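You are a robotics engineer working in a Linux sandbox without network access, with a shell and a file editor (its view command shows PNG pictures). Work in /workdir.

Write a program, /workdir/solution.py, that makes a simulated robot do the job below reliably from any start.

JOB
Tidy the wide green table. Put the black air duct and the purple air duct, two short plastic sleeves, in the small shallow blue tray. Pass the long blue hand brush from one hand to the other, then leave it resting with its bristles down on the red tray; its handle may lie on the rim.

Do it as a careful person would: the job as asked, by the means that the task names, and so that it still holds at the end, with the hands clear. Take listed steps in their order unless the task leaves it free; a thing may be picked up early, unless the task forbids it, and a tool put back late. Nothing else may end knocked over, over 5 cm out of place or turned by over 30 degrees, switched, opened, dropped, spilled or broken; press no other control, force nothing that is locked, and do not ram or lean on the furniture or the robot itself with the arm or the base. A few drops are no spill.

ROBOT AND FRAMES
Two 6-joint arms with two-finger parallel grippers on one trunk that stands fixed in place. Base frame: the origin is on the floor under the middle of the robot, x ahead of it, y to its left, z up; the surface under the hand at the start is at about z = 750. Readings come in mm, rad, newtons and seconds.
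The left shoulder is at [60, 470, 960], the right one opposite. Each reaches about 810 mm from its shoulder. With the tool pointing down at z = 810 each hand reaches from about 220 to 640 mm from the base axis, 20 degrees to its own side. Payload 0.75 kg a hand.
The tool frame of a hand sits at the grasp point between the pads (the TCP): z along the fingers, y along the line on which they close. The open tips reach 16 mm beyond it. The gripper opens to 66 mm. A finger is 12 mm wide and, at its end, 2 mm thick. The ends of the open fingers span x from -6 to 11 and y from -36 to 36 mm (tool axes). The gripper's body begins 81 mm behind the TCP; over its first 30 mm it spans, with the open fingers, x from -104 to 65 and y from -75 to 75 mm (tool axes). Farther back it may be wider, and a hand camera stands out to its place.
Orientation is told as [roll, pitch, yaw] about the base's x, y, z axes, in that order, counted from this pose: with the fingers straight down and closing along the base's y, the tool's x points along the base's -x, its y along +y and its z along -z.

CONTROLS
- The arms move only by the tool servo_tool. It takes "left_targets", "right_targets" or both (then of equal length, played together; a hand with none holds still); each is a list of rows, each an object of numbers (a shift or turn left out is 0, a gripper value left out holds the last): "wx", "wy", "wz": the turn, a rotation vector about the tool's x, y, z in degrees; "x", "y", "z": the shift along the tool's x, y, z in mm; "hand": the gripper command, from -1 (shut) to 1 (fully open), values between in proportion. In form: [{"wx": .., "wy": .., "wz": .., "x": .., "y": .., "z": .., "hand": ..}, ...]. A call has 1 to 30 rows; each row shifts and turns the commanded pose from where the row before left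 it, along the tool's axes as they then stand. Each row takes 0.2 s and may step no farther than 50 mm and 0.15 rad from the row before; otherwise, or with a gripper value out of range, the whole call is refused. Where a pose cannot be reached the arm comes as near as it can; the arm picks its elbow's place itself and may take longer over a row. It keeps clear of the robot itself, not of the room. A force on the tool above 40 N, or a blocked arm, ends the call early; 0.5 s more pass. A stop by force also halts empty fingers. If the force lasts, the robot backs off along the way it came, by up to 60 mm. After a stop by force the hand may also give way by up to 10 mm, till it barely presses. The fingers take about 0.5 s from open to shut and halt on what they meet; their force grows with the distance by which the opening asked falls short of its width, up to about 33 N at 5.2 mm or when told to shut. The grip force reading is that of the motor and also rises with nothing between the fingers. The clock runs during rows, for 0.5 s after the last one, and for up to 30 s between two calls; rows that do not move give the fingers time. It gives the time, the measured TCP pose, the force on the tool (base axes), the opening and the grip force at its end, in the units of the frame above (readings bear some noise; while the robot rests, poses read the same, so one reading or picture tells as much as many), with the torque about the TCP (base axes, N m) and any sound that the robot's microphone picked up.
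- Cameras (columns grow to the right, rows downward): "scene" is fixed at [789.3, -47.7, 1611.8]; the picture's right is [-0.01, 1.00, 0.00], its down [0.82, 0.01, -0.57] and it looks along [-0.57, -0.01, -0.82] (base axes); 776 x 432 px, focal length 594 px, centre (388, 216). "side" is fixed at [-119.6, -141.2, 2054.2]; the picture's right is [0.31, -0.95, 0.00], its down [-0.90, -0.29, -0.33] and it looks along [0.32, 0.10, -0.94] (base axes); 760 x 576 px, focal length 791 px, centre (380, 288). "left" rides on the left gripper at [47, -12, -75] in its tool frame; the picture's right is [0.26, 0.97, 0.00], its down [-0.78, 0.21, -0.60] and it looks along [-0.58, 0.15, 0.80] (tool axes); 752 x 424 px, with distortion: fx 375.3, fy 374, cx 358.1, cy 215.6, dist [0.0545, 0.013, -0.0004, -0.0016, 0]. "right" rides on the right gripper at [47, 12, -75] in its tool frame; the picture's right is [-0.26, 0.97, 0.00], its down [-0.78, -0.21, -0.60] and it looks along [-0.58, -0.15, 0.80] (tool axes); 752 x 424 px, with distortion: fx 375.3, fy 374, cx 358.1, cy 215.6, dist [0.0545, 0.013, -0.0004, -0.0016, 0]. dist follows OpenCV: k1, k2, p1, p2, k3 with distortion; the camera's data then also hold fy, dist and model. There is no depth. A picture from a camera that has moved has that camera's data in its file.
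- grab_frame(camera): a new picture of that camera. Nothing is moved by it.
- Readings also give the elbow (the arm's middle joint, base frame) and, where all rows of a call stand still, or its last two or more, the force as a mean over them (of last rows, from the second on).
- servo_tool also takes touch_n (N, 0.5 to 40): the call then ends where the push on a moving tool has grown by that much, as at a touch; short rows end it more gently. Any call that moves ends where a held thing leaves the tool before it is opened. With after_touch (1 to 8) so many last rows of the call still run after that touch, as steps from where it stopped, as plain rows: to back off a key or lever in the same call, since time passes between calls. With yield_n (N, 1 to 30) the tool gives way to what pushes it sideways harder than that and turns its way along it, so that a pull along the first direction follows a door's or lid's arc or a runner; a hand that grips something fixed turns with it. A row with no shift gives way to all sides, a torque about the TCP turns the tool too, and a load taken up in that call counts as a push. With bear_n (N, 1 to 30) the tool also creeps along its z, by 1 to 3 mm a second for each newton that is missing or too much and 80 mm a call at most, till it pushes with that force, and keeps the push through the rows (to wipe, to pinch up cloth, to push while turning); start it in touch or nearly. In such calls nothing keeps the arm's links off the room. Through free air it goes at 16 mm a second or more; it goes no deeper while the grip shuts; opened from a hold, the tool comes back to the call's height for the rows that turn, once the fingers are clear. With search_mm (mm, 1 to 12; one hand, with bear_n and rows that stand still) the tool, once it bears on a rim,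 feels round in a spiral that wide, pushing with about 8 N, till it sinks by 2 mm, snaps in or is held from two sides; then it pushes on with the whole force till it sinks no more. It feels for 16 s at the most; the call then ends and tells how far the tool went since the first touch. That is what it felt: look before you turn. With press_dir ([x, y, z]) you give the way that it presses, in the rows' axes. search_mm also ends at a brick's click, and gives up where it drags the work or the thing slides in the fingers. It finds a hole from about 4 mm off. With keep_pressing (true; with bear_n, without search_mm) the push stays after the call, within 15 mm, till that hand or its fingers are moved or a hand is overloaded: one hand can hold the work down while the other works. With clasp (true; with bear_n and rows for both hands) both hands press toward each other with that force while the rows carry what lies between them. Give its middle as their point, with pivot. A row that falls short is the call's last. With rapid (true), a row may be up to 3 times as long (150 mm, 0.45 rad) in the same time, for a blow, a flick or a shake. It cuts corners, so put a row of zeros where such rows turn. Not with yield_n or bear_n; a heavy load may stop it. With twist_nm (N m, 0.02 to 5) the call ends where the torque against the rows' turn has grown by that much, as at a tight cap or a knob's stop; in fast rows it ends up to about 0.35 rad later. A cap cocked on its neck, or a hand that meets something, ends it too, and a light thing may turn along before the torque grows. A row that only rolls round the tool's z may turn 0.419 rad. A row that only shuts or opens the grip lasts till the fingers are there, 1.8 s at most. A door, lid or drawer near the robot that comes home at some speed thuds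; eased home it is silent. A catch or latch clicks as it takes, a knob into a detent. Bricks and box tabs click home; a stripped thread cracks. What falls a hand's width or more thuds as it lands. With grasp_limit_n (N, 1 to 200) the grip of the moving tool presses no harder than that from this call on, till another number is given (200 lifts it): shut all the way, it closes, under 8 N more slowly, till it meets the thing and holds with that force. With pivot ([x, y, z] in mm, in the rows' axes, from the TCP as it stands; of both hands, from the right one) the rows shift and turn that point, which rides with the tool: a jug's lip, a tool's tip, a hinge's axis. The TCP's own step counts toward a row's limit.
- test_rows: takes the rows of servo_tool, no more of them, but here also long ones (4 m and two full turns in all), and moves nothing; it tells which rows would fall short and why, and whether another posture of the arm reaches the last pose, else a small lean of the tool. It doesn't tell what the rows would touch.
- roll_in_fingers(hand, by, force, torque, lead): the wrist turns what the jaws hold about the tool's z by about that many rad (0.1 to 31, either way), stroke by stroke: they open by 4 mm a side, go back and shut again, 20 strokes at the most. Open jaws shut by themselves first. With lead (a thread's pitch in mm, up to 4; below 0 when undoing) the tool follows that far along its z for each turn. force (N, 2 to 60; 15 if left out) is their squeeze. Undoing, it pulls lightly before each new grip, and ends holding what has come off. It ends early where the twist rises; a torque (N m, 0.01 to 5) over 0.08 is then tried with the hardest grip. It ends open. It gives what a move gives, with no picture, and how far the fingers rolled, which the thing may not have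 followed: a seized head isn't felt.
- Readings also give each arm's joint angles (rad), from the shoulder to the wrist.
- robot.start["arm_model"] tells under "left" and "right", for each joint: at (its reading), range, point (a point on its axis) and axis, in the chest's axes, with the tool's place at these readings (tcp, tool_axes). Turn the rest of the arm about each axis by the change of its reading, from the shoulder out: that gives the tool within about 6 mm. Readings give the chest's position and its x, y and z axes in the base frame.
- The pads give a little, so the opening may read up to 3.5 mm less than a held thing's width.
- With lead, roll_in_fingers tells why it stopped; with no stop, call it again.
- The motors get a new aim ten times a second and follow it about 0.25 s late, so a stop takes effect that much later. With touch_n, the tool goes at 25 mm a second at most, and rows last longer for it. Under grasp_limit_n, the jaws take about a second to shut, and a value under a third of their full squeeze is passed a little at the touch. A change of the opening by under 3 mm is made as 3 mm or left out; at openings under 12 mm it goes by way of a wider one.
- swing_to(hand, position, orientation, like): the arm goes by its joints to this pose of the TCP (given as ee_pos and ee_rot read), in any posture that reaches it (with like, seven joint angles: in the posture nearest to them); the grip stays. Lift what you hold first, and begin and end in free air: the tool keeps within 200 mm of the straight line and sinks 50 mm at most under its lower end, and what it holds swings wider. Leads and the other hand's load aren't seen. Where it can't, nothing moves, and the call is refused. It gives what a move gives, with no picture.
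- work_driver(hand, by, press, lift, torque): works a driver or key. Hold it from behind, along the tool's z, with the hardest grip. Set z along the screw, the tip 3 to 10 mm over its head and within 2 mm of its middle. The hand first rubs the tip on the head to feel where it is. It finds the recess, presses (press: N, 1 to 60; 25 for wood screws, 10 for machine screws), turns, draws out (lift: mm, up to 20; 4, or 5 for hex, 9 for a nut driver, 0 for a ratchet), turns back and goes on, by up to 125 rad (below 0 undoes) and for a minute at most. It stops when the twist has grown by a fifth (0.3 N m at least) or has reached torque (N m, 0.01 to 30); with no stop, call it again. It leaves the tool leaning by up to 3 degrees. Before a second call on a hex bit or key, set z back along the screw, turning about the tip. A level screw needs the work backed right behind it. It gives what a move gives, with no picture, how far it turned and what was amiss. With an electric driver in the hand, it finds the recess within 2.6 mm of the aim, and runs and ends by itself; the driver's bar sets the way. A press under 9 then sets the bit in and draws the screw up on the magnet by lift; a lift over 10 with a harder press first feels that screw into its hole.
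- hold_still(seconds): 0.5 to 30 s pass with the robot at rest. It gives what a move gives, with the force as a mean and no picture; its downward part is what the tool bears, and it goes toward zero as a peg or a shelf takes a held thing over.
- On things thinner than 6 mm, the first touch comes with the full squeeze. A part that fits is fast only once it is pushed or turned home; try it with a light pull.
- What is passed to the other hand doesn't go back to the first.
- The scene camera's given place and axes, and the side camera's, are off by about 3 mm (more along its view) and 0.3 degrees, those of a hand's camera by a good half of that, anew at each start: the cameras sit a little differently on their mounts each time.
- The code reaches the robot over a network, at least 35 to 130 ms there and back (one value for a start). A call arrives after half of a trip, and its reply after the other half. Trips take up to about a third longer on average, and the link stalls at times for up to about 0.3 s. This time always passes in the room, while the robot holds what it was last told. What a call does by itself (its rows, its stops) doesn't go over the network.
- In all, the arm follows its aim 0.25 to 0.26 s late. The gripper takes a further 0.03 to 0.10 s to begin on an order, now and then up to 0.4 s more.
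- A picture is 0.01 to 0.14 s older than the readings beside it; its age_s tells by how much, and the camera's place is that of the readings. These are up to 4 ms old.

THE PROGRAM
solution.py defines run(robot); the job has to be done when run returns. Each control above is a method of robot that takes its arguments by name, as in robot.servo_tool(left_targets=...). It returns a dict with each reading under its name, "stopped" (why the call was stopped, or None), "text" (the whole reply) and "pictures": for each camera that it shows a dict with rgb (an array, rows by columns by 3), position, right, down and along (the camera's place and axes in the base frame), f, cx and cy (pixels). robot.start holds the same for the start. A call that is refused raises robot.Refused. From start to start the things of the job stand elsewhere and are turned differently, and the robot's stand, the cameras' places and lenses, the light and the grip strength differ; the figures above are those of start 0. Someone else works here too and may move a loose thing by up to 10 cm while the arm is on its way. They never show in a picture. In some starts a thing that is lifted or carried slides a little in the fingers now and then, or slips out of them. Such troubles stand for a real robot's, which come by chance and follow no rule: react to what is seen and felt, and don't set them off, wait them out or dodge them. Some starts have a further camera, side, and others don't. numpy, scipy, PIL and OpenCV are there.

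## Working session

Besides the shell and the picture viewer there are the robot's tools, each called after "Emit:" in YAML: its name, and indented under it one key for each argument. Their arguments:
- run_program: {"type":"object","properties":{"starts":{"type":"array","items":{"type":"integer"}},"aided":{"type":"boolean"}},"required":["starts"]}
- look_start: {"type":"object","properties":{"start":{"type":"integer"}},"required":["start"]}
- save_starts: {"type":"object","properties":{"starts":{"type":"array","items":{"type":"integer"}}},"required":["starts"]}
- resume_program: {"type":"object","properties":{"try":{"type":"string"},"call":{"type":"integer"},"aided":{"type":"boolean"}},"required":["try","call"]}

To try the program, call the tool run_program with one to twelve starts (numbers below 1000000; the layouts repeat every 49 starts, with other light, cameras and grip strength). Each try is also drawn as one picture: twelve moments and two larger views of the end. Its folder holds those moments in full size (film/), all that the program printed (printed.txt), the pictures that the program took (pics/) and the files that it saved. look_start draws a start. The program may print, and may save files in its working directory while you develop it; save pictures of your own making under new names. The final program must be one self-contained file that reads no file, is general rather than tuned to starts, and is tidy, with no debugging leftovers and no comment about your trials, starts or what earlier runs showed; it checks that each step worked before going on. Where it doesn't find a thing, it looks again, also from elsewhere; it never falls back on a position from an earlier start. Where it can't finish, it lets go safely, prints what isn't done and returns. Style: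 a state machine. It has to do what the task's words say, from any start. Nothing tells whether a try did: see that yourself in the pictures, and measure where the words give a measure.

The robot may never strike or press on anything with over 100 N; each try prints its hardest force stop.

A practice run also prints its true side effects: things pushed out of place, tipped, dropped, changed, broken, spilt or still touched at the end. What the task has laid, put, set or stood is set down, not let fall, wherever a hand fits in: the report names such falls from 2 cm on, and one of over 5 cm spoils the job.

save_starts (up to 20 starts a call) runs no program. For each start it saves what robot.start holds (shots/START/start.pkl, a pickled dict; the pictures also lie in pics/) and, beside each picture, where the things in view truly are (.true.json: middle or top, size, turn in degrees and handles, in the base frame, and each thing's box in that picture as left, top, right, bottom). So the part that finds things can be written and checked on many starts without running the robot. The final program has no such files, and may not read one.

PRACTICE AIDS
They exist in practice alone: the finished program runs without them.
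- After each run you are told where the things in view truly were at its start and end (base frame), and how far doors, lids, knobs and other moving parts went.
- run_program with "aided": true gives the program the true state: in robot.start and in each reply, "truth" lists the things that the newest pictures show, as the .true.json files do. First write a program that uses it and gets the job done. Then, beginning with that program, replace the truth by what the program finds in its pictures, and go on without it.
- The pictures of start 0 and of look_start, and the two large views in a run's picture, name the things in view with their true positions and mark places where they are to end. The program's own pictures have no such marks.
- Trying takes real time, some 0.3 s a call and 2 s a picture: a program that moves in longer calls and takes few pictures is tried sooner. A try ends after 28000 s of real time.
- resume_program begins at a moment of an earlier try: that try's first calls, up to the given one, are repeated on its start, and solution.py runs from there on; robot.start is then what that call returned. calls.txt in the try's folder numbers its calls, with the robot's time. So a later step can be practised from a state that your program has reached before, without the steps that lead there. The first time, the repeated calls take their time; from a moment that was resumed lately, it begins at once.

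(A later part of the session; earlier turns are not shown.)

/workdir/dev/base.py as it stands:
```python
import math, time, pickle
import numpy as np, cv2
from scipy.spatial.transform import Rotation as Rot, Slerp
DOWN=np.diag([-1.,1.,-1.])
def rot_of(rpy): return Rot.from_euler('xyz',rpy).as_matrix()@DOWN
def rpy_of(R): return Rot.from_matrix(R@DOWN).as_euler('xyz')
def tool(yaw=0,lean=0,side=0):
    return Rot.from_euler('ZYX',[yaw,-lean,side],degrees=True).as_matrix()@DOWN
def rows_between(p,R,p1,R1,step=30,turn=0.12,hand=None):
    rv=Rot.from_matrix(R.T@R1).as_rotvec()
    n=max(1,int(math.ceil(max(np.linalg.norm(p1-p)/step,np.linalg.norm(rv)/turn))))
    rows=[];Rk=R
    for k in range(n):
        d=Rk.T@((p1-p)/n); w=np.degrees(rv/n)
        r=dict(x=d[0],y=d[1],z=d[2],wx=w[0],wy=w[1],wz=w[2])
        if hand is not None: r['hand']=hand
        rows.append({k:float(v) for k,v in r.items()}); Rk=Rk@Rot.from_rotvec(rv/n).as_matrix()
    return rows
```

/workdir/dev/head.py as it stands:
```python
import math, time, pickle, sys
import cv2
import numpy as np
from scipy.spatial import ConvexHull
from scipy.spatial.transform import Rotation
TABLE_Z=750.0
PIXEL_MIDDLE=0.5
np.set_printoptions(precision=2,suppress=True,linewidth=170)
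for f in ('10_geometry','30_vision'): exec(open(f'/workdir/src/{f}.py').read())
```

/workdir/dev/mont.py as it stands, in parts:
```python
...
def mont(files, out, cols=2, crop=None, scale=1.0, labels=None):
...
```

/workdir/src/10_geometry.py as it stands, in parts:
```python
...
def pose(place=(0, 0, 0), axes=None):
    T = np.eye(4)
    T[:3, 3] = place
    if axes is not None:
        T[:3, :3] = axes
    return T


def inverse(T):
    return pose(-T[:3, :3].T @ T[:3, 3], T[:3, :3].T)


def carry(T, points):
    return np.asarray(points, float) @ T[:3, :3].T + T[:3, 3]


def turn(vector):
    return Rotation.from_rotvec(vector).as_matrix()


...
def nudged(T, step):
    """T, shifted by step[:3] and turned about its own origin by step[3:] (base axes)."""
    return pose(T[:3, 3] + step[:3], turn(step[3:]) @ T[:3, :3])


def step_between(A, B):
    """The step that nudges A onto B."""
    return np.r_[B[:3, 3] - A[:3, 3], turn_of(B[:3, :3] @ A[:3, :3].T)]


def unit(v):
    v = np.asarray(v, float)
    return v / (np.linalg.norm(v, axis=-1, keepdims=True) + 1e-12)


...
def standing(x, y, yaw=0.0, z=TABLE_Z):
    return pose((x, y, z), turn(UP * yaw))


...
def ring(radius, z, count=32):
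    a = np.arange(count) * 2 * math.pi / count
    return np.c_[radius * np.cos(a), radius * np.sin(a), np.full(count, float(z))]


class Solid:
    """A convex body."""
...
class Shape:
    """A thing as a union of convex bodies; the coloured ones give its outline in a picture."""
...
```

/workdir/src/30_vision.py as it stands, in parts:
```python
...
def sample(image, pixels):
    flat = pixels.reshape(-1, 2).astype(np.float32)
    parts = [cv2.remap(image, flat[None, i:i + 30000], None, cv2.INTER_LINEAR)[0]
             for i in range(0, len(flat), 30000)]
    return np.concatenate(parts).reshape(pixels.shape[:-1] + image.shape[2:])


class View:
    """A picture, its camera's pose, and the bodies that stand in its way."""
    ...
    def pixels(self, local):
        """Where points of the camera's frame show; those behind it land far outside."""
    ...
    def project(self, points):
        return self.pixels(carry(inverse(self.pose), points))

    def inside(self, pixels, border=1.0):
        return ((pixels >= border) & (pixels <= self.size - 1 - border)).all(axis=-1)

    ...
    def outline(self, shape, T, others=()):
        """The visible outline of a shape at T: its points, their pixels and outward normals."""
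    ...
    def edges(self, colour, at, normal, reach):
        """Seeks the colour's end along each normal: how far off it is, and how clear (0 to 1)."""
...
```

```bash
cd /workdir; cat >> src/30_vision.py <<'EOF'


class Guess:
    """A shape with its supposed pose and how far that may be off (3 shifts, 3 turns)."""

    def __init__(self, shape, T, sigma):
        self.shape, self.pose, self.prior, self.sigma = shape, T, T, np.asarray(sigma, float)
        self.seen = 0       # outline points that the picture confirms
        self.share = 0.0    # their share of the points in view
        self.spread = self.sigma

    def bodies(self, margin=1.0):
        return [(solid, self.pose, margin) for solid in self.shape.solids]


def fit(view, guesses, camera_sigma, reaches=(12, 8, 5, 3, 3)):
    """Moves the guesses and the view's camera till the outlines lie on the picture's edges."""
    prior = view.pose
    sigma = np.concatenate([camera_sigma] + [g.sigma for g in guesses])
    for reach in reaches:
        matches = []
        for g in guesses:
            others = [b for o in guesses if o is not g for b in o.bodies()]
            local, at, normal = view.outline(g.shape, g.pose, others)
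            g.seen, g.share = 0, 0.0
            if len(at):
                offset, clear = view.edges(g.shape.colour, at, normal, reach)
                good = clear > 0.3
                g.seen = int((good & (np.abs(offset) < 2)).sum())
                g.share = g.seen / len(at)
                matches.append((g, local[good], (at + offset[:, None] * normal)[good], normal[good],
                                clear[good] * min(1.0, 40 / len(at))))
        for soft in (reach * 0.6, reach * 0.35, reach * 0.25):
            info = np.diag(sigma ** -2.0)
            pull = -info @ np.concatenate([step_between(prior, view.pose)]
                                          + [step_between(g.prior, g.pose) for g in guesses])
            for g, local, target, normal, weight in matches:
                world = carry(g.pose, local)
                at = view.project(world)
                miss = ((at - target) * normal).sum(1)
                slope = np.stack([((view.project(world + 0.1 * e) - at) * normal).sum(1) * 10
                                  for e in np.eye(3)], 1)
                J = np.zeros((len(world), len(sigma)))
                J[:, :6] = -np.c_[slope, np.cross(world - view.pose[:3, 3], slope)]
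                k = 6 + 6 * guesses.index(g)
                J[:, k:k + 6] = np.c_[slope, np.cross(world - g.pose[:3, 3], slope)]
                w = weight / (1 + (miss / soft) ** 2) ** 2 / max(1.0, 0.25 * reach) ** 2
                info += J.T @ (J * w[:, None])
                pull -= J.T @ (w * miss)
            step = np.linalg.solve(info, pull).reshape(-1, 6)
            view.pose = nudged(view.pose, step[0])
            for g, s in zip(guesses, step[1:]):
                g.pose = nudged(g.pose, s)
    spreads = np.sqrt(np.diag(np.linalg.inv(info))).reshape(-1, 6)
    for g, spread in zip(guesses, spreads[1:]):
        g.spread = spread
    view.spread = spreads[0]


def match_score(view, guesses, cameras):
    """For each camera pose, how well the outlines would part their colours from the rest."""
    scores = np.zeros(len(cameras))
    for g in guesses:
        local, _, normal = view.outline(g.shape, g.pose)
        if len(local) < 5:
            continue
        pick = np.linspace(0, len(local) - 1, min(len(local), 60)).astype(int)
        world, normal = carry(g.pose, local[pick]), normal[pick]
        at = view.pixels(np.einsum("cij,cpi->cpj", cameras[:, :3, :3], world - cameras[:, None, :3, 3]))
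        image = view.maps[g.shape.colour]
        drop = sum(sample(image, at - d * normal) - sample(image, at + d * normal) for d in (2, 5)) / 2
        scores += (drop * view.inside(at, 5)).sum(1) * (0.5 if g.shape.colour == "black" else 1.0)
    return scores


def align(view, guesses, widest):
    """Turns the view's camera, by up to the widest angle, to where the guesses match best."""
    while widest > 0.01:
        across, roll = np.linspace(-widest, widest, 17), np.linspace(-widest, widest, 5) * 0.7
        turns = np.stack(np.meshgrid(across, across, roll), -1).reshape(-1, 3)
        cameras = np.tile(view.pose, (len(turns), 1, 1))
        cameras[:, :3, :3] = view.pose[:3, :3] @ turn(turns)
        scores = match_score(view, guesses, cameras) - np.linalg.norm(turns, axis=1) / widest
        view.pose = cameras[scores.argmax()]
        widest /= 4
EOF
cat > dev/shapes0.py <<'EOF'
P0=dict(d_r=22.,d_rt=21.,d_ch=1.5,d_fr=24.5,d_fh=3.,
 b_in=6.,b_lip=10.,b_ex=0.,r_in=6.,r_lip=10.,r_ex=0.,
 h_len=150.,h_w=18.,h_wf=13.,h_tap=35.,h_z0=45.,h_z1=59.,h_ch=2.5,h_x0=0.,h_wr=18.,
 g_s0=135.,g_end=284.,
 **{f'g_w{i}':10. for i in range(7)},**{f'g_h{i}':8. for i in range(7)},**{f'g_z{i}':z for i,z in enumerate([57,59,61,63,65,67,69.])})
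GS=[135,160,185,205,225,250,272]
def tray(L,W,H,inset,lip,ex,col):
    a,b=L/2+ex,W/2+ex
    return Shape(col,[np.vstack([box(-a,a,-b,b,H-lip,H-1),box(-a+1,a-1,-b+1,b-1,H-1,H)]),box(-L/2+inset,L/2-inset,-W/2+inset,W/2-inset,0,H-lip+1)],spacing=6)
def sect(s,w,h,z,n=12):
    a=np.arange(n)*2*np.pi/n
    return np.c_[np.full(n,s-142.),w*np.cos(a),z+h*np.sin(a)]
def make(P,which):
    if which in('black','purple'):
        return Shape(which,[np.vstack([ring(P['d_r'],0),ring(P['d_r'],26-P['d_ch']),ring(P['d_rt'],26)]),np.vstack([ring(P['d_fr'],0),ring(P['d_fr'],P['d_fh'])])])
    if which=='blue': return tray(162,92,28,P['b_in'],P['b_lip'],P['b_ex'],'blue')
    if which=='red': return tray(252,172,70,P['r_in'],P['r_lip'],P['r_ex'],'red')
    pts=[];c=P['h_ch']
    for z,i in((P['h_z0'],c),(P['h_z0']+c,0),(P['h_z1']-c,0),(P['h_z1'],c)):
        for s,w in((P['h_x0']+i,P['h_wf']),(P['h_tap'],P['h_w']),(P['h_len']-i,P['h_wr'])):
            pts+=[(s-142,w-i,z),(s-142,i-w,z)]
    S=[sect(P['g_s0'] if i==0 else s,P[f'g_w{i}'],P[f'g_h{i}'],P[f'g_z{i}']) for i,s in enumerate(GS)]
    end=np.vstack([sect(P['g_end']-4,P['g_w6']*.75,P['g_h6']*.75,P['g_z6']+.7),sect(P['g_end'],P['g_w6']*.3,P['g_h6']*.3,P['g_z6']+1)])
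    return Shape('blue',[np.array(pts)]+[np.vstack(S[i:i+2]) for i in range(5)]+[np.vstack(S[5:]+[end])],plain=[box(-138,2,-16,16,0,P['h_z0'])])
FING=[Solid(np.array([(0,0,16),(11,0,16),(0,sg*2,16),(11,sg*2,16),(-26,0,-50),(25,0,-50),(-26,sg*30,-50),(25,sg*30,-50)],float)) for sg in(1,-1)]
def draw(v,gs,scale=1):
    im=cv2.resize(v.rgb[:,:,::-1].astype(np.uint8),None,fx=scale,fy=scale,interpolation=cv2.INTER_CUBIC)
    for g in gs:
        l,at,n=v.outline(g.shape,g.pose,[b for o in gs if o is not g for b in o.bodies()])
        for p in at: cv2.circle(im,tuple(np.round(((p+.5)*scale-.5)*8).astype(int).tolist()),6,(0,255,255),-1,cv2.LINE_AA,3)
    return im
EOF
cat > dev/cal1.py <<'EOF'
exec(open('/workdir/dev/head.py').read()); exec(open('dev/shapes0.py').read())
sys.path.insert(0,'dev'); from mont import mont
L=pickle.load(open('runs/004_start0/log.pkl','rb'))
s=pickle.load(open('shots/0/start.pkl','rb'))
CT={h:inverse(View(s['pictures'][h]).pose)@pose(s[h+'_ee_pos'],Rotation.from_euler('xyz',s[h+'_ee_rot']).as_matrix()@TOOL_DOWN) for h in('left','right')}
poses=dict(black=standing(325,70),purple=standing(412,55),blue=standing(391,182,np.radians(20)),red=standing(425,-200,np.pi/2),brush=standing(310,-139,np.pi/2))
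SH={k:make(P0,k) for k in poses}
views=[];ims=[]
for i,g in enumerate(L[:9]+L[11:-1]):
    h=list(g['pictures'])[0]; v=View(g['pictures'][h]); v.h=h; v.read=v.pose
    v.riding=[(f,CT[h]@pose((0,sg*33,0)),2.) for f,sg in zip(FING,(1,-1))]
    gs=[Guess(SH[k],poses[k],[.5,.5,.01,1e-4,1e-4,.005]) for k in poses]
    t=time.time(); align(v,gs,0.12); t1=time.time()
    fit(v,gs,[8,8,8,.05,.05,.05],(16,12,8,5,3,3))
    d=step_between(v.read@CT[h],v.pose@CT[h])
    print(i,h,(v.read@CT[h])[:3,3].round(),'tcp err',d[:3],np.degrees(d[3:]),'tool-axes',np.degrees((v.read@CT[h])[:3,:3].T@d[3:]),[f'{g.seen}/{g.share:.2f}' for g in gs],round(t1-t,2),round(time.time()-t1,2))
    ims.append(draw(v,gs)); views.append(v)
pickle.dump([(v.h,v.pose) for v in views],open('dev/cal1.pkl','wb'))
mont([ims[i] for i in (1,5,10,11,13,15)],'dev/m1.png',2)
EOF
python3 dev/cal1.py
```

```text
0 left [331. 182. 944.] tcp err [-3.1  -4.43  1.86] [-3.59  0.34  3.34] tool-axes [ 3.64  0.38 -3.28] ['11/0.92', '4/0.50', '86/1.00', '0/0.00', '0/0.00'] 0.16 0.19
1 left [332. 178. 888.] tcp err [-2.53 -2.62  1.58] [-3.61  0.41  3.54] tool-axes [ 3.59  0.37 -3.57] ['10/0.71', '0/0.00', '86/1.00', '0/0.00', '0/0.00'] 0.11 0.19
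2 left [302. 121. 954.] tcp err [-1.42 -9.72 -0.98] [-1.84  0.39  4.08] tool-axes [ 3.09  0.39 -3.24] ['27/0.71', '29/0.94', '86/1.00', '0/0.00', '17/1.00'] 0.27 0.26
3 left [302.  67. 887.] tcp err [-4.08 -4.92 -4.46] [-2.76 -0.12  3.58] tool-axes [ 2.75 -0.15 -3.58] ['32/0.78', '43/0.91', '48/0.86', '0/0.00', '10/0.45'] 0.34 0.19
4 left [324.  70. 844.] tcp err [-2.85 -3.84 -3.06] [-2.4  -0.    3.91] tool-axes [ 2.4   0.02 -3.91] ['28/0.70', '41/0.85', '55/0.93', '0/0.00', '10/0.77'] 0.26 0.25
5 left [327.  67. 818.] tcp err [-2.01 -3.09 -2.79] [-2.46 -0.23  4.18] tool-axes [ 2.43 -0.25 -4.2 ] ['31/0.74', '40/0.83', '53/0.91', '0/0.00', '3/0.38'] 0.27 0.22
6 left [413.  54. 832.] tcp err [-2.59 -1.77 -2.85] [-3.7  -1.22  2.09] tool-axes [ 3.68 -1.22 -2.11] ['0/0.00', '27/0.69', '9/0.82', '3/1.00', '0/0.00'] 0.11 0.21
7 left [369.  71. 819.] tcp err [3.84 1.69 1.99] [-3.21 -0.33  4.55] tool-axes [-1.02 -2.95 -4.62] ['0/0.00', '37/0.77', '2/1.00', '72/0.96', '0/0.00'] 0.21 0.21
8 left [328. 198. 940.] tcp err [-4.72 -6.58  0.7 ] [-3.04  0.16  3.63] tool-axes [ 1.71 -2.59 -3.57] ['26/1.00', '41/0.89', '71/1.00', '54/0.96', '0/0.00'] 0.39 0.27
9 right [ 291. -141. 1006.] tcp err [ 4.67 -2.07  0.42] [-2.16  0.95 -1.31] tool-axes [1.62 0.94 1.94] ['12/0.75', '0/0.00', '0/0.00', '102/0.98', '76/0.82'] 0.25 0.26
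10 right [ 290. -139.  913.] tcp err [ 2.57 -2.02 -0.94] [-1.41  0.34 -1.45] tool-axes [1.39 0.37 1.47] ['0/0.00', '0/0.00', '0/0.00', '46/1.00', '74/0.63'] 0.26 0.24
11 right [ 313. -199.  950.] tcp err [ 3.52 -3.94  1.2 ] [-1.02 -0.1  -1.54] tool-axes [-0.41  1.03  1.48] ['6/0.75', '11/0.73', '0/0.00', '74/0.91', '105/0.66'] 0.27 0.18
12 right [ 310. -200.  893.] tcp err [ 2.23 -1.84 -0.72] [-1.45  0.53 -1.25] tool-axes [-0.55  1.44  1.25] ['24/0.86', '44/0.90', '23/1.00', '50/0.94', '81/0.57'] 0.45 0.3
13 right [ 311. -198.  857.] tcp err [-0.25 -4.22  0.09] [-0.76  1.91 -0.77] tool-axes [-1.54  0.75  1.38] ['15/0.68', '25/0.93', '76/0.97', '42/0.86', '66/0.49'] 0.38 0.17
14 right [ 312. -103.  883.] tcp err [-0.13 -1.52 -4.44] [-0.69 -0.06 -1.75] tool-axes [0.08 0.7  1.75] ['31/0.82', '43/0.86', '55/0.83', '21/0.81', '40/0.45'] 0.38 0.25
15 right [ 252. -101.  891.] tcp err [ 3.11 -3.27  0.02] [-0.77 -0.01 -1.34] tool-axes [0.99 0.02 1.19] ['7/1.00', '0/0.00', '0/0.00', '69/0.96', '45/0.54'] 0.23 0.23
16 right [ 378. -202. 1004.] tcp err [ 1.9  -4.6  -2.04] [-1.39  0.29 -1.33] tool-axes [0.86 0.3  1.72] ['0/0.00', '3/0.60', '0/0.00', '83/0.86', '45/0.74'] 0.24 0.23
17 right [403. -99. 906.] tcp err [-2.04 -1.58 -5.67] [-0.63  0.02 -1.88] tool-axes [-0.62  0.17  1.88] ['11/1.00', '21/0.84', '4/1.00', '32/1.00', '18/0.22'] 0.25 0.26
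```

View /workdir/dev/m1.png

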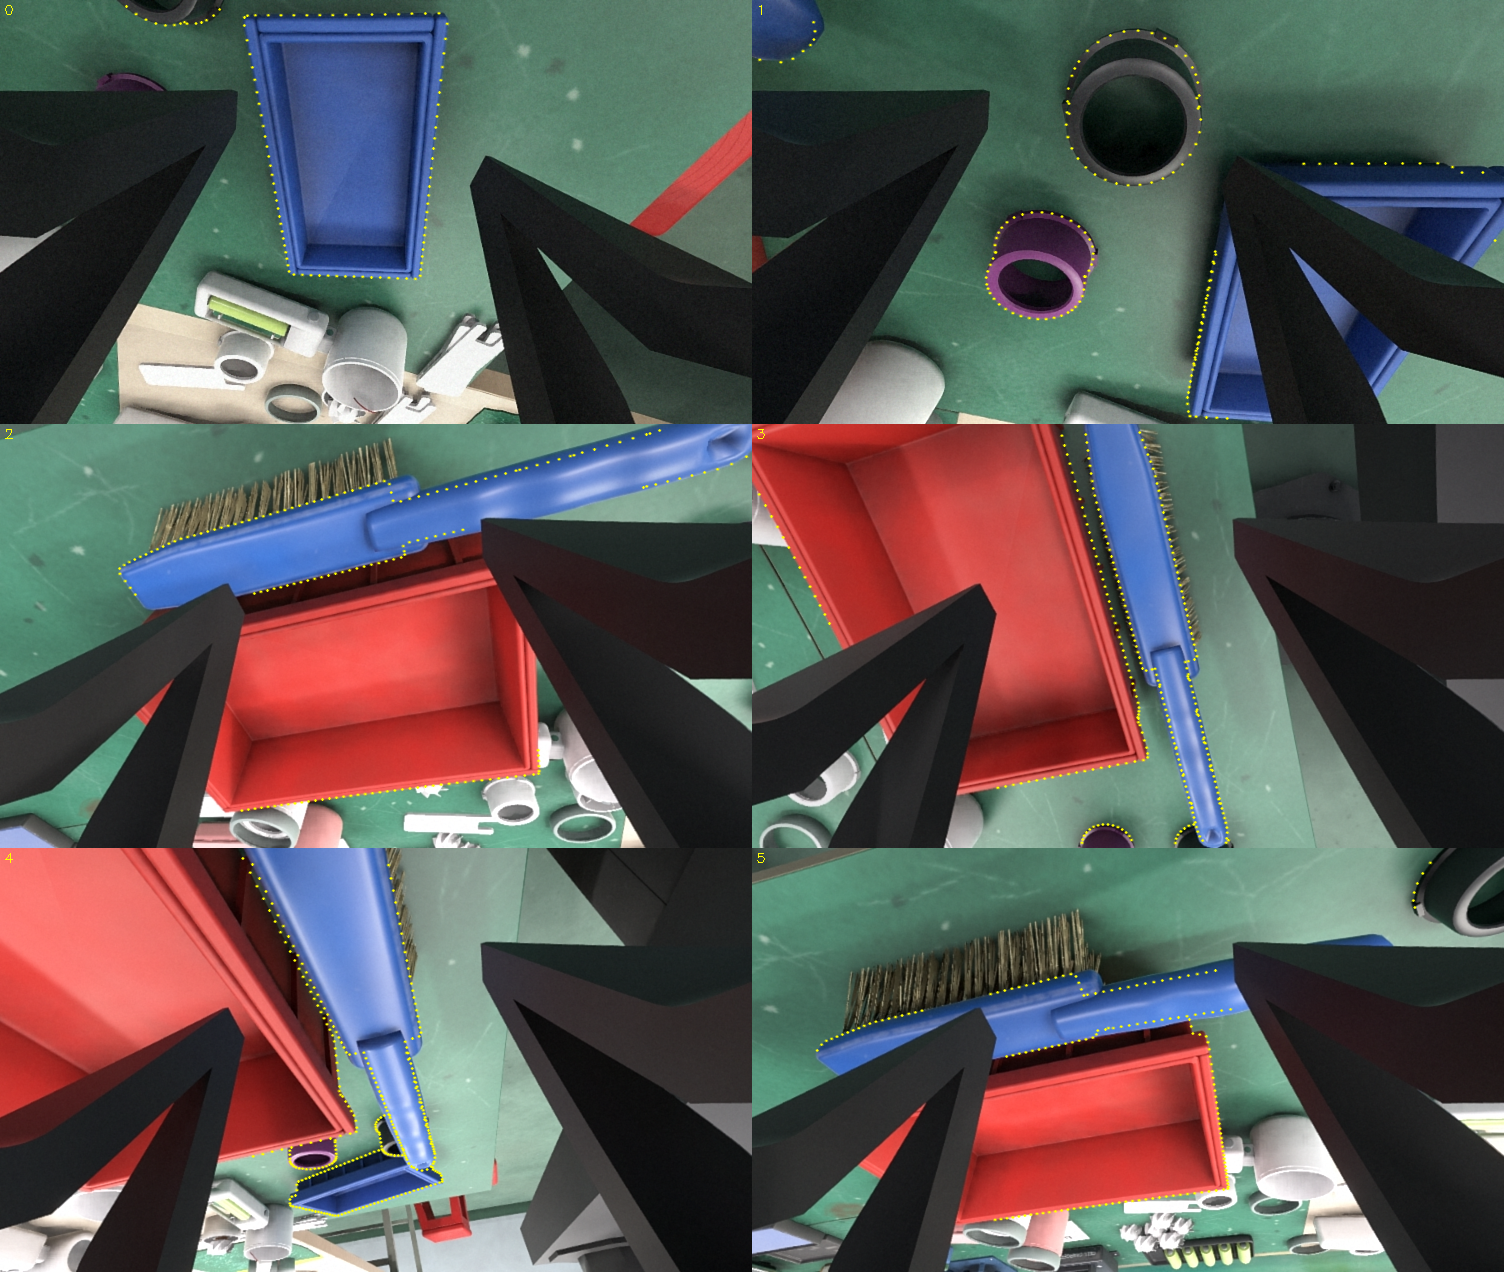

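```bash
cd /workdir; cat dev/base.py > solution.py; cat >> solution.py <<'EOF'
def run(robot):
    s=robot.start
    cmd={h:(np.array(s[h+'_ee_pos']),rot_of(s[h+'_ee_rot'])) for h in('left','right')}
    log=[];pics=[]
    def go(h,p,R,hand=None,pic=False,step=30,tail=0,**kw):
        p=np.array(p,float)
        rows=rows_between(*cmd[h],p,R,hand=hand,step=step)+[{}]*tail
        while rows:
            r=robot.servo_tool(**{h+'_targets':rows[:30]},**kw); rows=rows[30:]
        cmd[h]=(p,R)
        log.append((h,p,R,r,step))
        if pic: pics.append((h,r,robot.grab_frame(camera=h)))
        return r
    def wait(h,t):
        r=robot.hold_still(seconds=t); log.append((h,*cmd[h],r,0))
    rng=np.random.default_rng(0)
    for h,sg in (('left',1),('right',-1)):
        c=np.array([380,sg*200,950.])
        go(h,c,tool(0)); wait(h,1); wait(h,3)
        for dz in (-40,-45,-50,-55,-60,-55,-50,-45,-40,-35,-30,-25,-20): go(h,c+[0,0,dz],tool(0))
        wait(h,2)
        for dx in (3,6,9,12,9,6,3,0,-3): go(h,c+[dx,0,-20],tool(0))
        for k in range(14):
            go(h,c+rng.uniform(-70,70,3),tool(-sg*45+rng.uniform(-40,40),rng.uniform(-10,30),rng.uniform(-10,10)),step=[10,30,45][k%3])
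            if k%4==0: wait(h,1)
        go(h,[330,sg*300,1000],tool(0))
    go('right',[400,-150,1000],tool(170,0),pic=True)
    go('right',[370,-150,900],tool(170,0),pic=True)
    go('right',[370,-100,860],tool(170,-5),pic=True)
    go('right',[370,-60,880],tool(150,10),pic=True)
    go('right',[330,-300,1000],tool(90,0))
    go('left',[280,50,950],tool(-90,0),pic=True)
    go('left',[300,40,880],tool(-90,20),pic=True)
    go('left',[305,10,870],tool(-90,40),pic=True)
    go('left',[240,0,880],tool(-45,20),pic=True)
    go('left',[240,0,850],tool(-30,10),pic=True)
    go('left',[290,-50,900],tool(-90,0),pic=True)
    go('left',[250,-60,880],tool(-30,10),pic=True)
    pickle.dump((log,pics),open('log.pkl','wb'))
EOF
```

```text
(no output)
```

Emit:
run_program:
  starts: [0]

```text
start 0: the program ran to its end; ended at 156 s after 113 calls; force stops 0; side effects: none; picture: runs/005_start0/film.png
truly, at the start (base frame, mm): air duct middle [325.0, 70.0, 763.0], turned 175.0 degrees; blue tray middle [391.0, 182.0, 764.0], turned 20.0 degrees; air duct middle [412.0, 55.0, 763.0], turned 106.0 degrees; hand brush middle [310.0, -139.0, 789.0], turned -90.0 degrees; red reject tray middle [425.0, -200.0, 785.0], turned -90.0 degrees; fan power button middle [526.0, 195.0, 773.0], slid to -0.0 (shut 0.0, open 2.0); fan housing middle [545.0, 190.0, 774.0], turned -90.0 degrees; battery cell middle [545.0, 147.0, 768.0], turned -90.0 degrees; motor lead middle [574.0, 261.0, 789.0]; trim ring middle [550.0, -309.0, 816.0], turned -90.0 degrees; impeller middle [622.0, 255.0, 789.0], turned -90.0 degrees; handle cover middle [548.0, 336.0, 760.0], turned -6.0 degrees; air duct middle [550.0, -306.0, 799.0], turned -90.0 degrees; impeller middle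 [550.0, -306.0, 797.0], turned -90.0 degrees; air duct middle [620.0, 150.0, 763.0], turned -90.0 degrees; handle cover middle [551.0, 336.0, 754.0], turned -3.0 degrees
truly, at the end (base frame, mm): air duct middle [325.0, 70.0, 763.0], turned 175.0 degrees; blue tray middle [391.0, 182.0, 764.0], turned 20.0 degrees; air duct middle [412.0, 55.0, 763.0], turned 106.0 degrees; hand brush middle [310.0, -139.0, 789.0], turned -90.0 degrees; red reject tray middle [425.0, -200.0, 785.0], turned -90.0 degrees; trim ring middle [550.0, -309.0, 816.0], turned -90.0 degrees; fan power button middle [520.0, -65.0, 773.0], slid to -0.0 (shut 0.0, open 2.0); air duct middle [550.0, -306.0, 799.0], turned -90.0 degrees; impeller middle [550.0, -306.0, 797.0], turned -90.0 degrees; fan power button middle [531.0, -356.0, 773.0], slid to -0.0 (shut 0.0, open 2.0); fan housing middle [539.0, -70.0, 774.0], turned -95.0 degrees; motor core middle [550.0, -303.0, 772.0], turned -90.0 degrees; cell spring middle [533.0, -146.0, 764.0], slid to -0.0 (shut 0.0, open 3.0); hand fan middle [550.0, -361.0, 774.0], turned -90.0 degrees; handle cover middle [550.0, -397.0, 781.0], turned -90.0 degrees; trim ring middle [645.0, -308.0, 816.0], turned -90.0 degrees
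truly, parts that move: fan power button slides from 0 (shut) to 2 (open) mm: -0 at the start, -0 to -0 on the way, -0 at the end; motor shaft turns from 0 (shut) to 360 (open) degrees: 0 at the start, 0 to 0 on the way, 0 at the end; cell spring slides from 0 (shut) to 3 (open) mm: -0 at the start, -0 to -0 on the way, -0 at the end
```

```bash
cd /workdir; cat > src/40_arm.py <<'EOF'
# ------------------------------------------------------------------ the arms

class Linkage:
    """One arm's kinematics, from the robot's arm model."""

    def __init__(self, model, chest):
        self.used = [i for i, (low, high) in enumerate(model["range"]) if high > low]
        self.home = np.array(model["at"])[self.used]
        self.limits = np.array(model["range"])[self.used]
        self.points = carry(chest, np.array(model["point"])[self.used])
        self.axes = unit(np.array(model["axis"])[self.used] @ chest[:3, :3].T)
        self.tool = chest @ pose(model["tcp"], Rotation.from_matrix(np.array(model["tool_axes"]).T).as_matrix())

    def forward(self, q):
        """The tool's pose, and each joint's point and axis."""
        T, points, axes = np.eye(4), [], []
        for point, axis, R in zip(self.points, self.axes, turn(self.axes * (q - self.home)[:, None])):
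            points.append(carry(T, point))
            axes.append(T[:3, :3] @ axis)
            T = T @ pose(point - R @ point, R)
        return T @ self.tool, np.array(points), np.array(axes)

    def solve(self, target, q):
        """The joint angles for a pose, in the posture of q, and how far they fall short (mm)."""
        weight = np.array([1, 1, 1, 200, 200, 200.0])
        for _ in range(40):
            T, points, axes = self.forward(q)
            miss = step_between(T, target) * weight
            if np.linalg.norm(miss) < 0.02:
                break
            J = np.c_[np.cross(axes, T[:3, 3] - points), axes].T * weight[:, None]
            step = np.linalg.solve(J.T @ J + 20 * np.eye(6), J.T @ miss)
            q = np.clip(q + step / max(1.0, np.abs(step).max() / 0.3), *self.limits.T)
        return q, np.linalg.norm(miss)
EOF
cat > dev/dyn1.py <<'EOF'
exec(open('/workdir/dev/head.py').read()); exec(open('src/40_arm.py').read())
s=pickle.load(open('shots/0/start.pkl','rb'))
log,pics=pickle.load(open('runs/005_start0/log.pkl','rb'))
K={h:Linkage(s['arm_model'][h],pose(s['chest position'],np.array(s['chest axes']).T)) for h in('left','right')}
prev={h:K[h].home for h in K}
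for h,p,R,r,step in log[:88]:
    k=K[h]; q=np.array(r[h+'_joint angles'])[k.used]
    Tm=pose(r[h+'_ee_pos'],Rotation.from_euler('xyz',r[h+'_ee_rot']).as_matrix()@TOOL_DOWN)
    qm,_=k.solve(Tm,q); qc,_=k.solve(pose(p,R),q)
    if h=='left': print(h[0],step,p.round(),'dcmd',((qc-prev[h])*1000).round().astype(int),'err',((qm-qc)*1000).round(1),'xyz',(Tm[:3,3]-p).round(1),'fk',np.abs(qm-q).max().round(4),'F',r[h+'_ft_force'])
    prev[h]=qc
EOF
python3 dev/dyn1.py
```

```text
l 30 [380. 200. 950.] dcmd [ -38   -5  179   -2 -185  -37] err [ 4.2  4.6 -7.   0.6 13.8  4. ] xyz [-1.8 -0.9  0.1] fk 0.0017 F [7.3, -6.1, 2.2]
l 0 [380. 200. 950.] dcmd [0 0 0 0 0 0] err [ 4.   3.9 -0.5 -0.8  6.4  6.2] xyz [-1.9 -0.4 -1.5] fk 0.001 F [8.0, -6.6, 1.8]
l 0 [380. 200. 950.] dcmd [0 0 0 0 0 0] err [ 3.6  3.3  1.2 -0.8  5.4  5.8] xyz [-2.  -0.1 -1.7] fk 0.0014 F [6.3, -5.0, 1.0]
l 30 [380. 200. 910.] dcmd [   0   45   75    0 -120    0] err [  4.  -16.1  -3.1  -1.3   7.    6.5] xyz [-0.7 -1.3  7.6] fk 0.001 F [-0.3, -1.5, 5.4]
l 30 [380. 200. 905.] dcmd [  0   7   8   0 -15   0] err [  2.  -13.3  -1.6   0.4   1.4   3.8] xyz [ 0.1 -1.3  6. ] fk 0.001 F [1.0, -2.6, 5.3]
l 30 [380. 200. 900.] dcmd [  0   7   8   0 -15   0] err [  2.5 -15.3  -1.5   0.4   3.3   4.3] xyz [-0.2 -1.3  6.8] fk 0.001 F [1.5, -1.4, 5.8]
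l 30 [380. 200. 895.] dcmd [  0   7   8   0 -15   0] err [  1.9 -15.3  -3.3   0.4   5.1   3.7] xyz [ 0.2 -1.3  7.3] fk 0.0011 F [1.1, -1.8, 6.1]
l 30 [380. 200. 890.] dcmd [  0   7   7   0 -15   0] err [  2.4 -12.6  -7.2  -1.3   7.6   4.9] xyz [ 0.8 -1.7  7.2] fk 0.0011 F [0.2, -1.2, 6.0]
l 30 [380. 200. 895.] dcmd [ 0 -7 -7  0 15  0] err [ 2.1 -4.2 -0.1 -0.8 -4.3  4.4] xyz [ 0.4 -1.3  1.8] fk 0.0013 F [-3.3, 3.3, -0.6]
l 30 [380. 200. 900.] dcmd [ 0 -7 -7  0 15  0] err [ 1.8  3.3  5.6  0.4 -3.9  3.6] xyz [-1.5  0.2 -2.9] fk 0.0012 F [-6.4, 5.5, -5.1]
l 30 [380. 200. 905.] dcmd [ 0 -7 -8  0 15  0] err [ 1.9  9.6  7.4 -1.9 -5.   3.7] xyz [-1.8  0.9 -6. ] fk 0.0015 F [-5.6, 2.6, -5.5]
l 30 [380. 200. 910.] dcmd [ 0 -7 -8  0 15  0] err [ 1.5 16.3  6.5 -1.5 -5.9  4. ] xyz [-1.6  0.9 -8.6] fk 0.0013 F [-2.5, 0.5, -7.6]
l 30 [380. 200. 915.] dcmd [ 0 -6 -8  0 15  0] err [ 1.5 20.8 11.4 -1.3 -8.9  3.9] xyz [ -2.5   1.6 -11.8] fk 0.0013 F [0.2, -0.8, -7.9]
l 30 [380. 200. 920.] dcmd [ 0 -6 -9  0 15  0] err [ 1.2 17.2 14.7 -1.3 -8.5  3.6] xyz [ -3.    2.2 -11.2] fk 0.0014 F [-0.4, 0.0, -8.6]
l 30 [380. 200. 925.] dcmd [ 0 -6 -9  0 15  0] err [  1.2  18.4  15.2  -1.3 -10.3   3.6] xyz [ -2.8   2.  -11.9] fk 0.0022 F [0.1, -0.3, -9.5]
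l 30 [380. 200. 930.] dcmd [ 0 -6 -9  0 15  0] err [ 1.1 18.2 14.3 -1.3 -9.2  3.4] xyz [ -2.6   1.9 -11.6] fk 0.0014 F [-0.4, -0.7, -8.7]
l 0 [380. 200. 930.] dcmd [0 0 0 0 0 0] err [ 1.  17.2  9.7 -0.4 -5.7  3. ] xyz [-2.1  1.3 -9.9] fk 0.001 F [0.6, -1.8, -7.4]
l 30 [383. 200. 930.] dcmd [ -5   7 -11   0   3  -5] err [ 4.  10.2 11.5 -2.1 -6.9  6.6] xyz [-2.7  0.6 -7.5] fk 0.0015 F [-3.8, 2.9, -6.9]
l 30 [386. 200. 930.] dcmd [ -5   7 -11   0   4  -5] err [ 2.8  2.4 14.5  0.7 -8.4  4.5] xyz [-3.   0.8 -5.1] fk 0.0014 F [-5.6, 3.5, -5.8]
l 30 [389. 200. 930.] dcmd [ -4   7 -11   0   4  -4] err [ 2.9 -4.1 13.9 -0.3 -7.   4.9] xyz [-2.8  0.8 -2.2] fk 0.0011 F [-8.2, 4.9, -3.9]
l 30 [392. 200. 930.] dcmd [ -4   7 -11   0   4  -4] err [  3.5 -11.4  14.8  -0.2  -8.3   5.6] xyz [-2.8  0.4  0.7] fk 0.0008 F [-10.2, 7.7, -3.2]
l 30 [389. 200. 930.] dcmd [ 4 -7 11  0 -4  4] err [-0.4 -4.1  3.4 -1.9 -3.   2.2] xyz [0.1 0.6 0.8] fk 0.0018 F [-4.3, 3.7, -1.9]
l 30 [386. 200. 930.] dcmd [ 4 -7 11  0 -4  4] err [-2.4  3.2 -5.5 -1.4  0.8  0. ] xyz [1.9 0.1 0.2] fk 0.0011 F [7.3, -3.7, 0.6]
l 30 [383. 200. 930.] dcmd [ 5 -7 11  0 -4  5] err [-0.9  9.7 -5.2 -0.7  2.6  1.3] xyz [ 0.9 -0.1 -2.6] fk 0.0013 F [9.3, -6.7, 2.0]
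l 30 [380. 200. 930.] dcmd [ 5 -7 11  0 -3  5] err [-0.8 16.6 -5.6 -0.7  5.2  1.3] xyz [ 0.4  0.3 -5.4] fk 0.0012 F [12.3, -9.9, -0.2]
l 30 [377. 200. 930.] dcmd [ 5 -7 10  0 -3  5] err [ 0.4 21.1 -5.6 -0.3  5.8  2.4] xyz [-0.2  0.  -7.2] fk 0.0014 F [13.6, -11.0, 0.0]
l 10 [399. 168. 886.] dcmd [  -55   -14   252   306  -596 -1704] err [ 3.1 -6.1 -8.1 -9.2  7.6 10.8] xyz [ 0.8 -1.6  4.7] fk 0.0021 F [3.1, -2.2, 4.8]
l 0 [399. 168. 886.] dcmd [0 0 0 0 0 0] err [ 2.9 -6.  -6.8 -7.1  5.7  8.8] xyz [ 0.7 -1.6  4.4] fk 0.0015 F [2.6, -3.0, 4.6]
l 30 [395. 232. 956.] dcmd [ -30 -266   96 -315   99 1412] err [  1.   14.8   3.    2.8 -13.9  -3.2] xyz [ 0.8 -1.5 -6. ] fk 0.0012 F [9.4, -6.7, -3.3]
l 45 [430. 135. 982.] dcmd [   28   281  -467   275   263 -1108] err [ -6.4 -13.5  10.    1.8  -2.7  -4.8] xyz [0.2 3.6 3.3] fk 0.0022 F [-11.8, 9.7, -3.0]
l 10 [352. 189. 884.] dcmd [  57 -107  481  -75 -284  -31] err [-4.2 15.3 -2.6  6.4  4.2 -1.4] xyz [-0.2  1.1 -5.5] fk 0.0011 F [10.6, -8.5, -4.0]
l 30 [ 396.  184. 1020.] dcmd [ 105  -10 -474 -437  553 1486] err [ -0.3 -17.5  16.4   2.  -10.1   1.1] xyz [-2.3  1.8  2.4] fk 0.0025 F [-8.6, 9.7, -5.9]
l 0 [ 396.  184. 1020.] dcmd [0 0 0 0 0 0] err [ -0.4 -15.6  12.3   0.3  -6.1   2.9] xyz [-1.8  1.9  2.9] fk 0.0016 F [-8.5, 10.9, -5.3]
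l 45 [406. 184. 899.] dcmd [-133  140  204  281 -352 -584] err [  5.4 -18.5   1.   -8.6   4.1  13.2] xyz [-0.8 -0.7  7.8] fk 0.0008 F [0.8, -1.1, 4.9]
l 10 [ 378.  255. 1011.] dcmd [-163 -304   19  132  318 -698] err [-0.3 15.6  9.9  2.4 -1.1 -2.8] xyz [-1.5  0.5 -9.1] fk 0.0022 F [1.6, -1.4, -8.1]
l 30 [393. 177. 935.] dcmd [ 220  382 -283 -198  104 1023] err [ -1.9 -13.7   8.5   1.5  -2.5  -5.8] xyz [-0.8  1.5  3.7] fk 0.0016 F [-11.3, 9.9, -3.5]
l 45 [322. 247. 990.] dcmd [ -250  -544   586   487  -284 -1395] err [  7.3  11.5  -1.8  -5.8 -12.3   6.8] xyz [ 1.7 -2.1 -3.3] fk 0.0009 F [10.4, -7.3, -0.3]
l 0 [322. 247. 990.] dcmd [0 0 0 0 0 0] err [  6.6   7.7   1.4  -3.1 -11.5   3.8] xyz [ 0.7 -1.8 -2.9] fk 0.0013 F [9.4, -7.3, -0.5]
l 10 [357. 151. 943.] dcmd [ 268  460 -478 -295  184 1223] err [  0.5 -14.2  10.5  -5.3  -6.    2.9] xyz [-0.7  1.8  3. ] fk 0.0015 F [-9.7, 9.6, -3.3]
l 30 [367. 158. 893.] dcmd [  72   79   51 -232 -112 -147] err [ -4.1  -8.6 -12.3   5.3  11.3   3. ] xyz [ 2.2 -1.   7.1] fk 0.002 F [1.0, -1.4, 4.8]
l 45 [338. 262. 931.] dcmd [-217 -473  529  159 -328 -945] err [ 5.3 15.8 -9.1 -5.   6.8  7.7] xyz [ 0.3 -1.7 -3. ] fk 0.0034 F [9.7, -7.9, 0.3]
l 10 [372. 264. 950.] dcmd [  33   57 -132 -225   83  610] err [ -2.2 -16.3  12.7   3.8 -10.   -2.8] xyz [-1.6  1.3  2.3] fk 0.0013 F [-9.1, 7.6, -2.8]
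l 0 [372. 264. 950.] dcmd [0 0 0 0 0 0] err [  1.4 -13.2   5.9  -1.1  -3.    4.8] xyz [-1.2  0.4  3.1] fk 0.0016 F [-8.3, 7.5, -3.4]
l 30 [443. 194. 986.] dcmd [  14  320 -564   59  325   49] err [ -2.1 -16.4  14.6  -1.   -9.8  -3.6] xyz [-1.1  2.2  3.2] fk 0.0028 F [-11.5, 10.1, -3.6]
l 30 [ 330.  300. 1000.] dcmd [ -93 -373  413   79  165  664] err [ 1.7 14.2 -3.9 -5.5 -9.3 -9.1] xyz [ 3.2 -1.4 -3.4] fk 0.0015 F [9.3, -6.6, 0.2]
```

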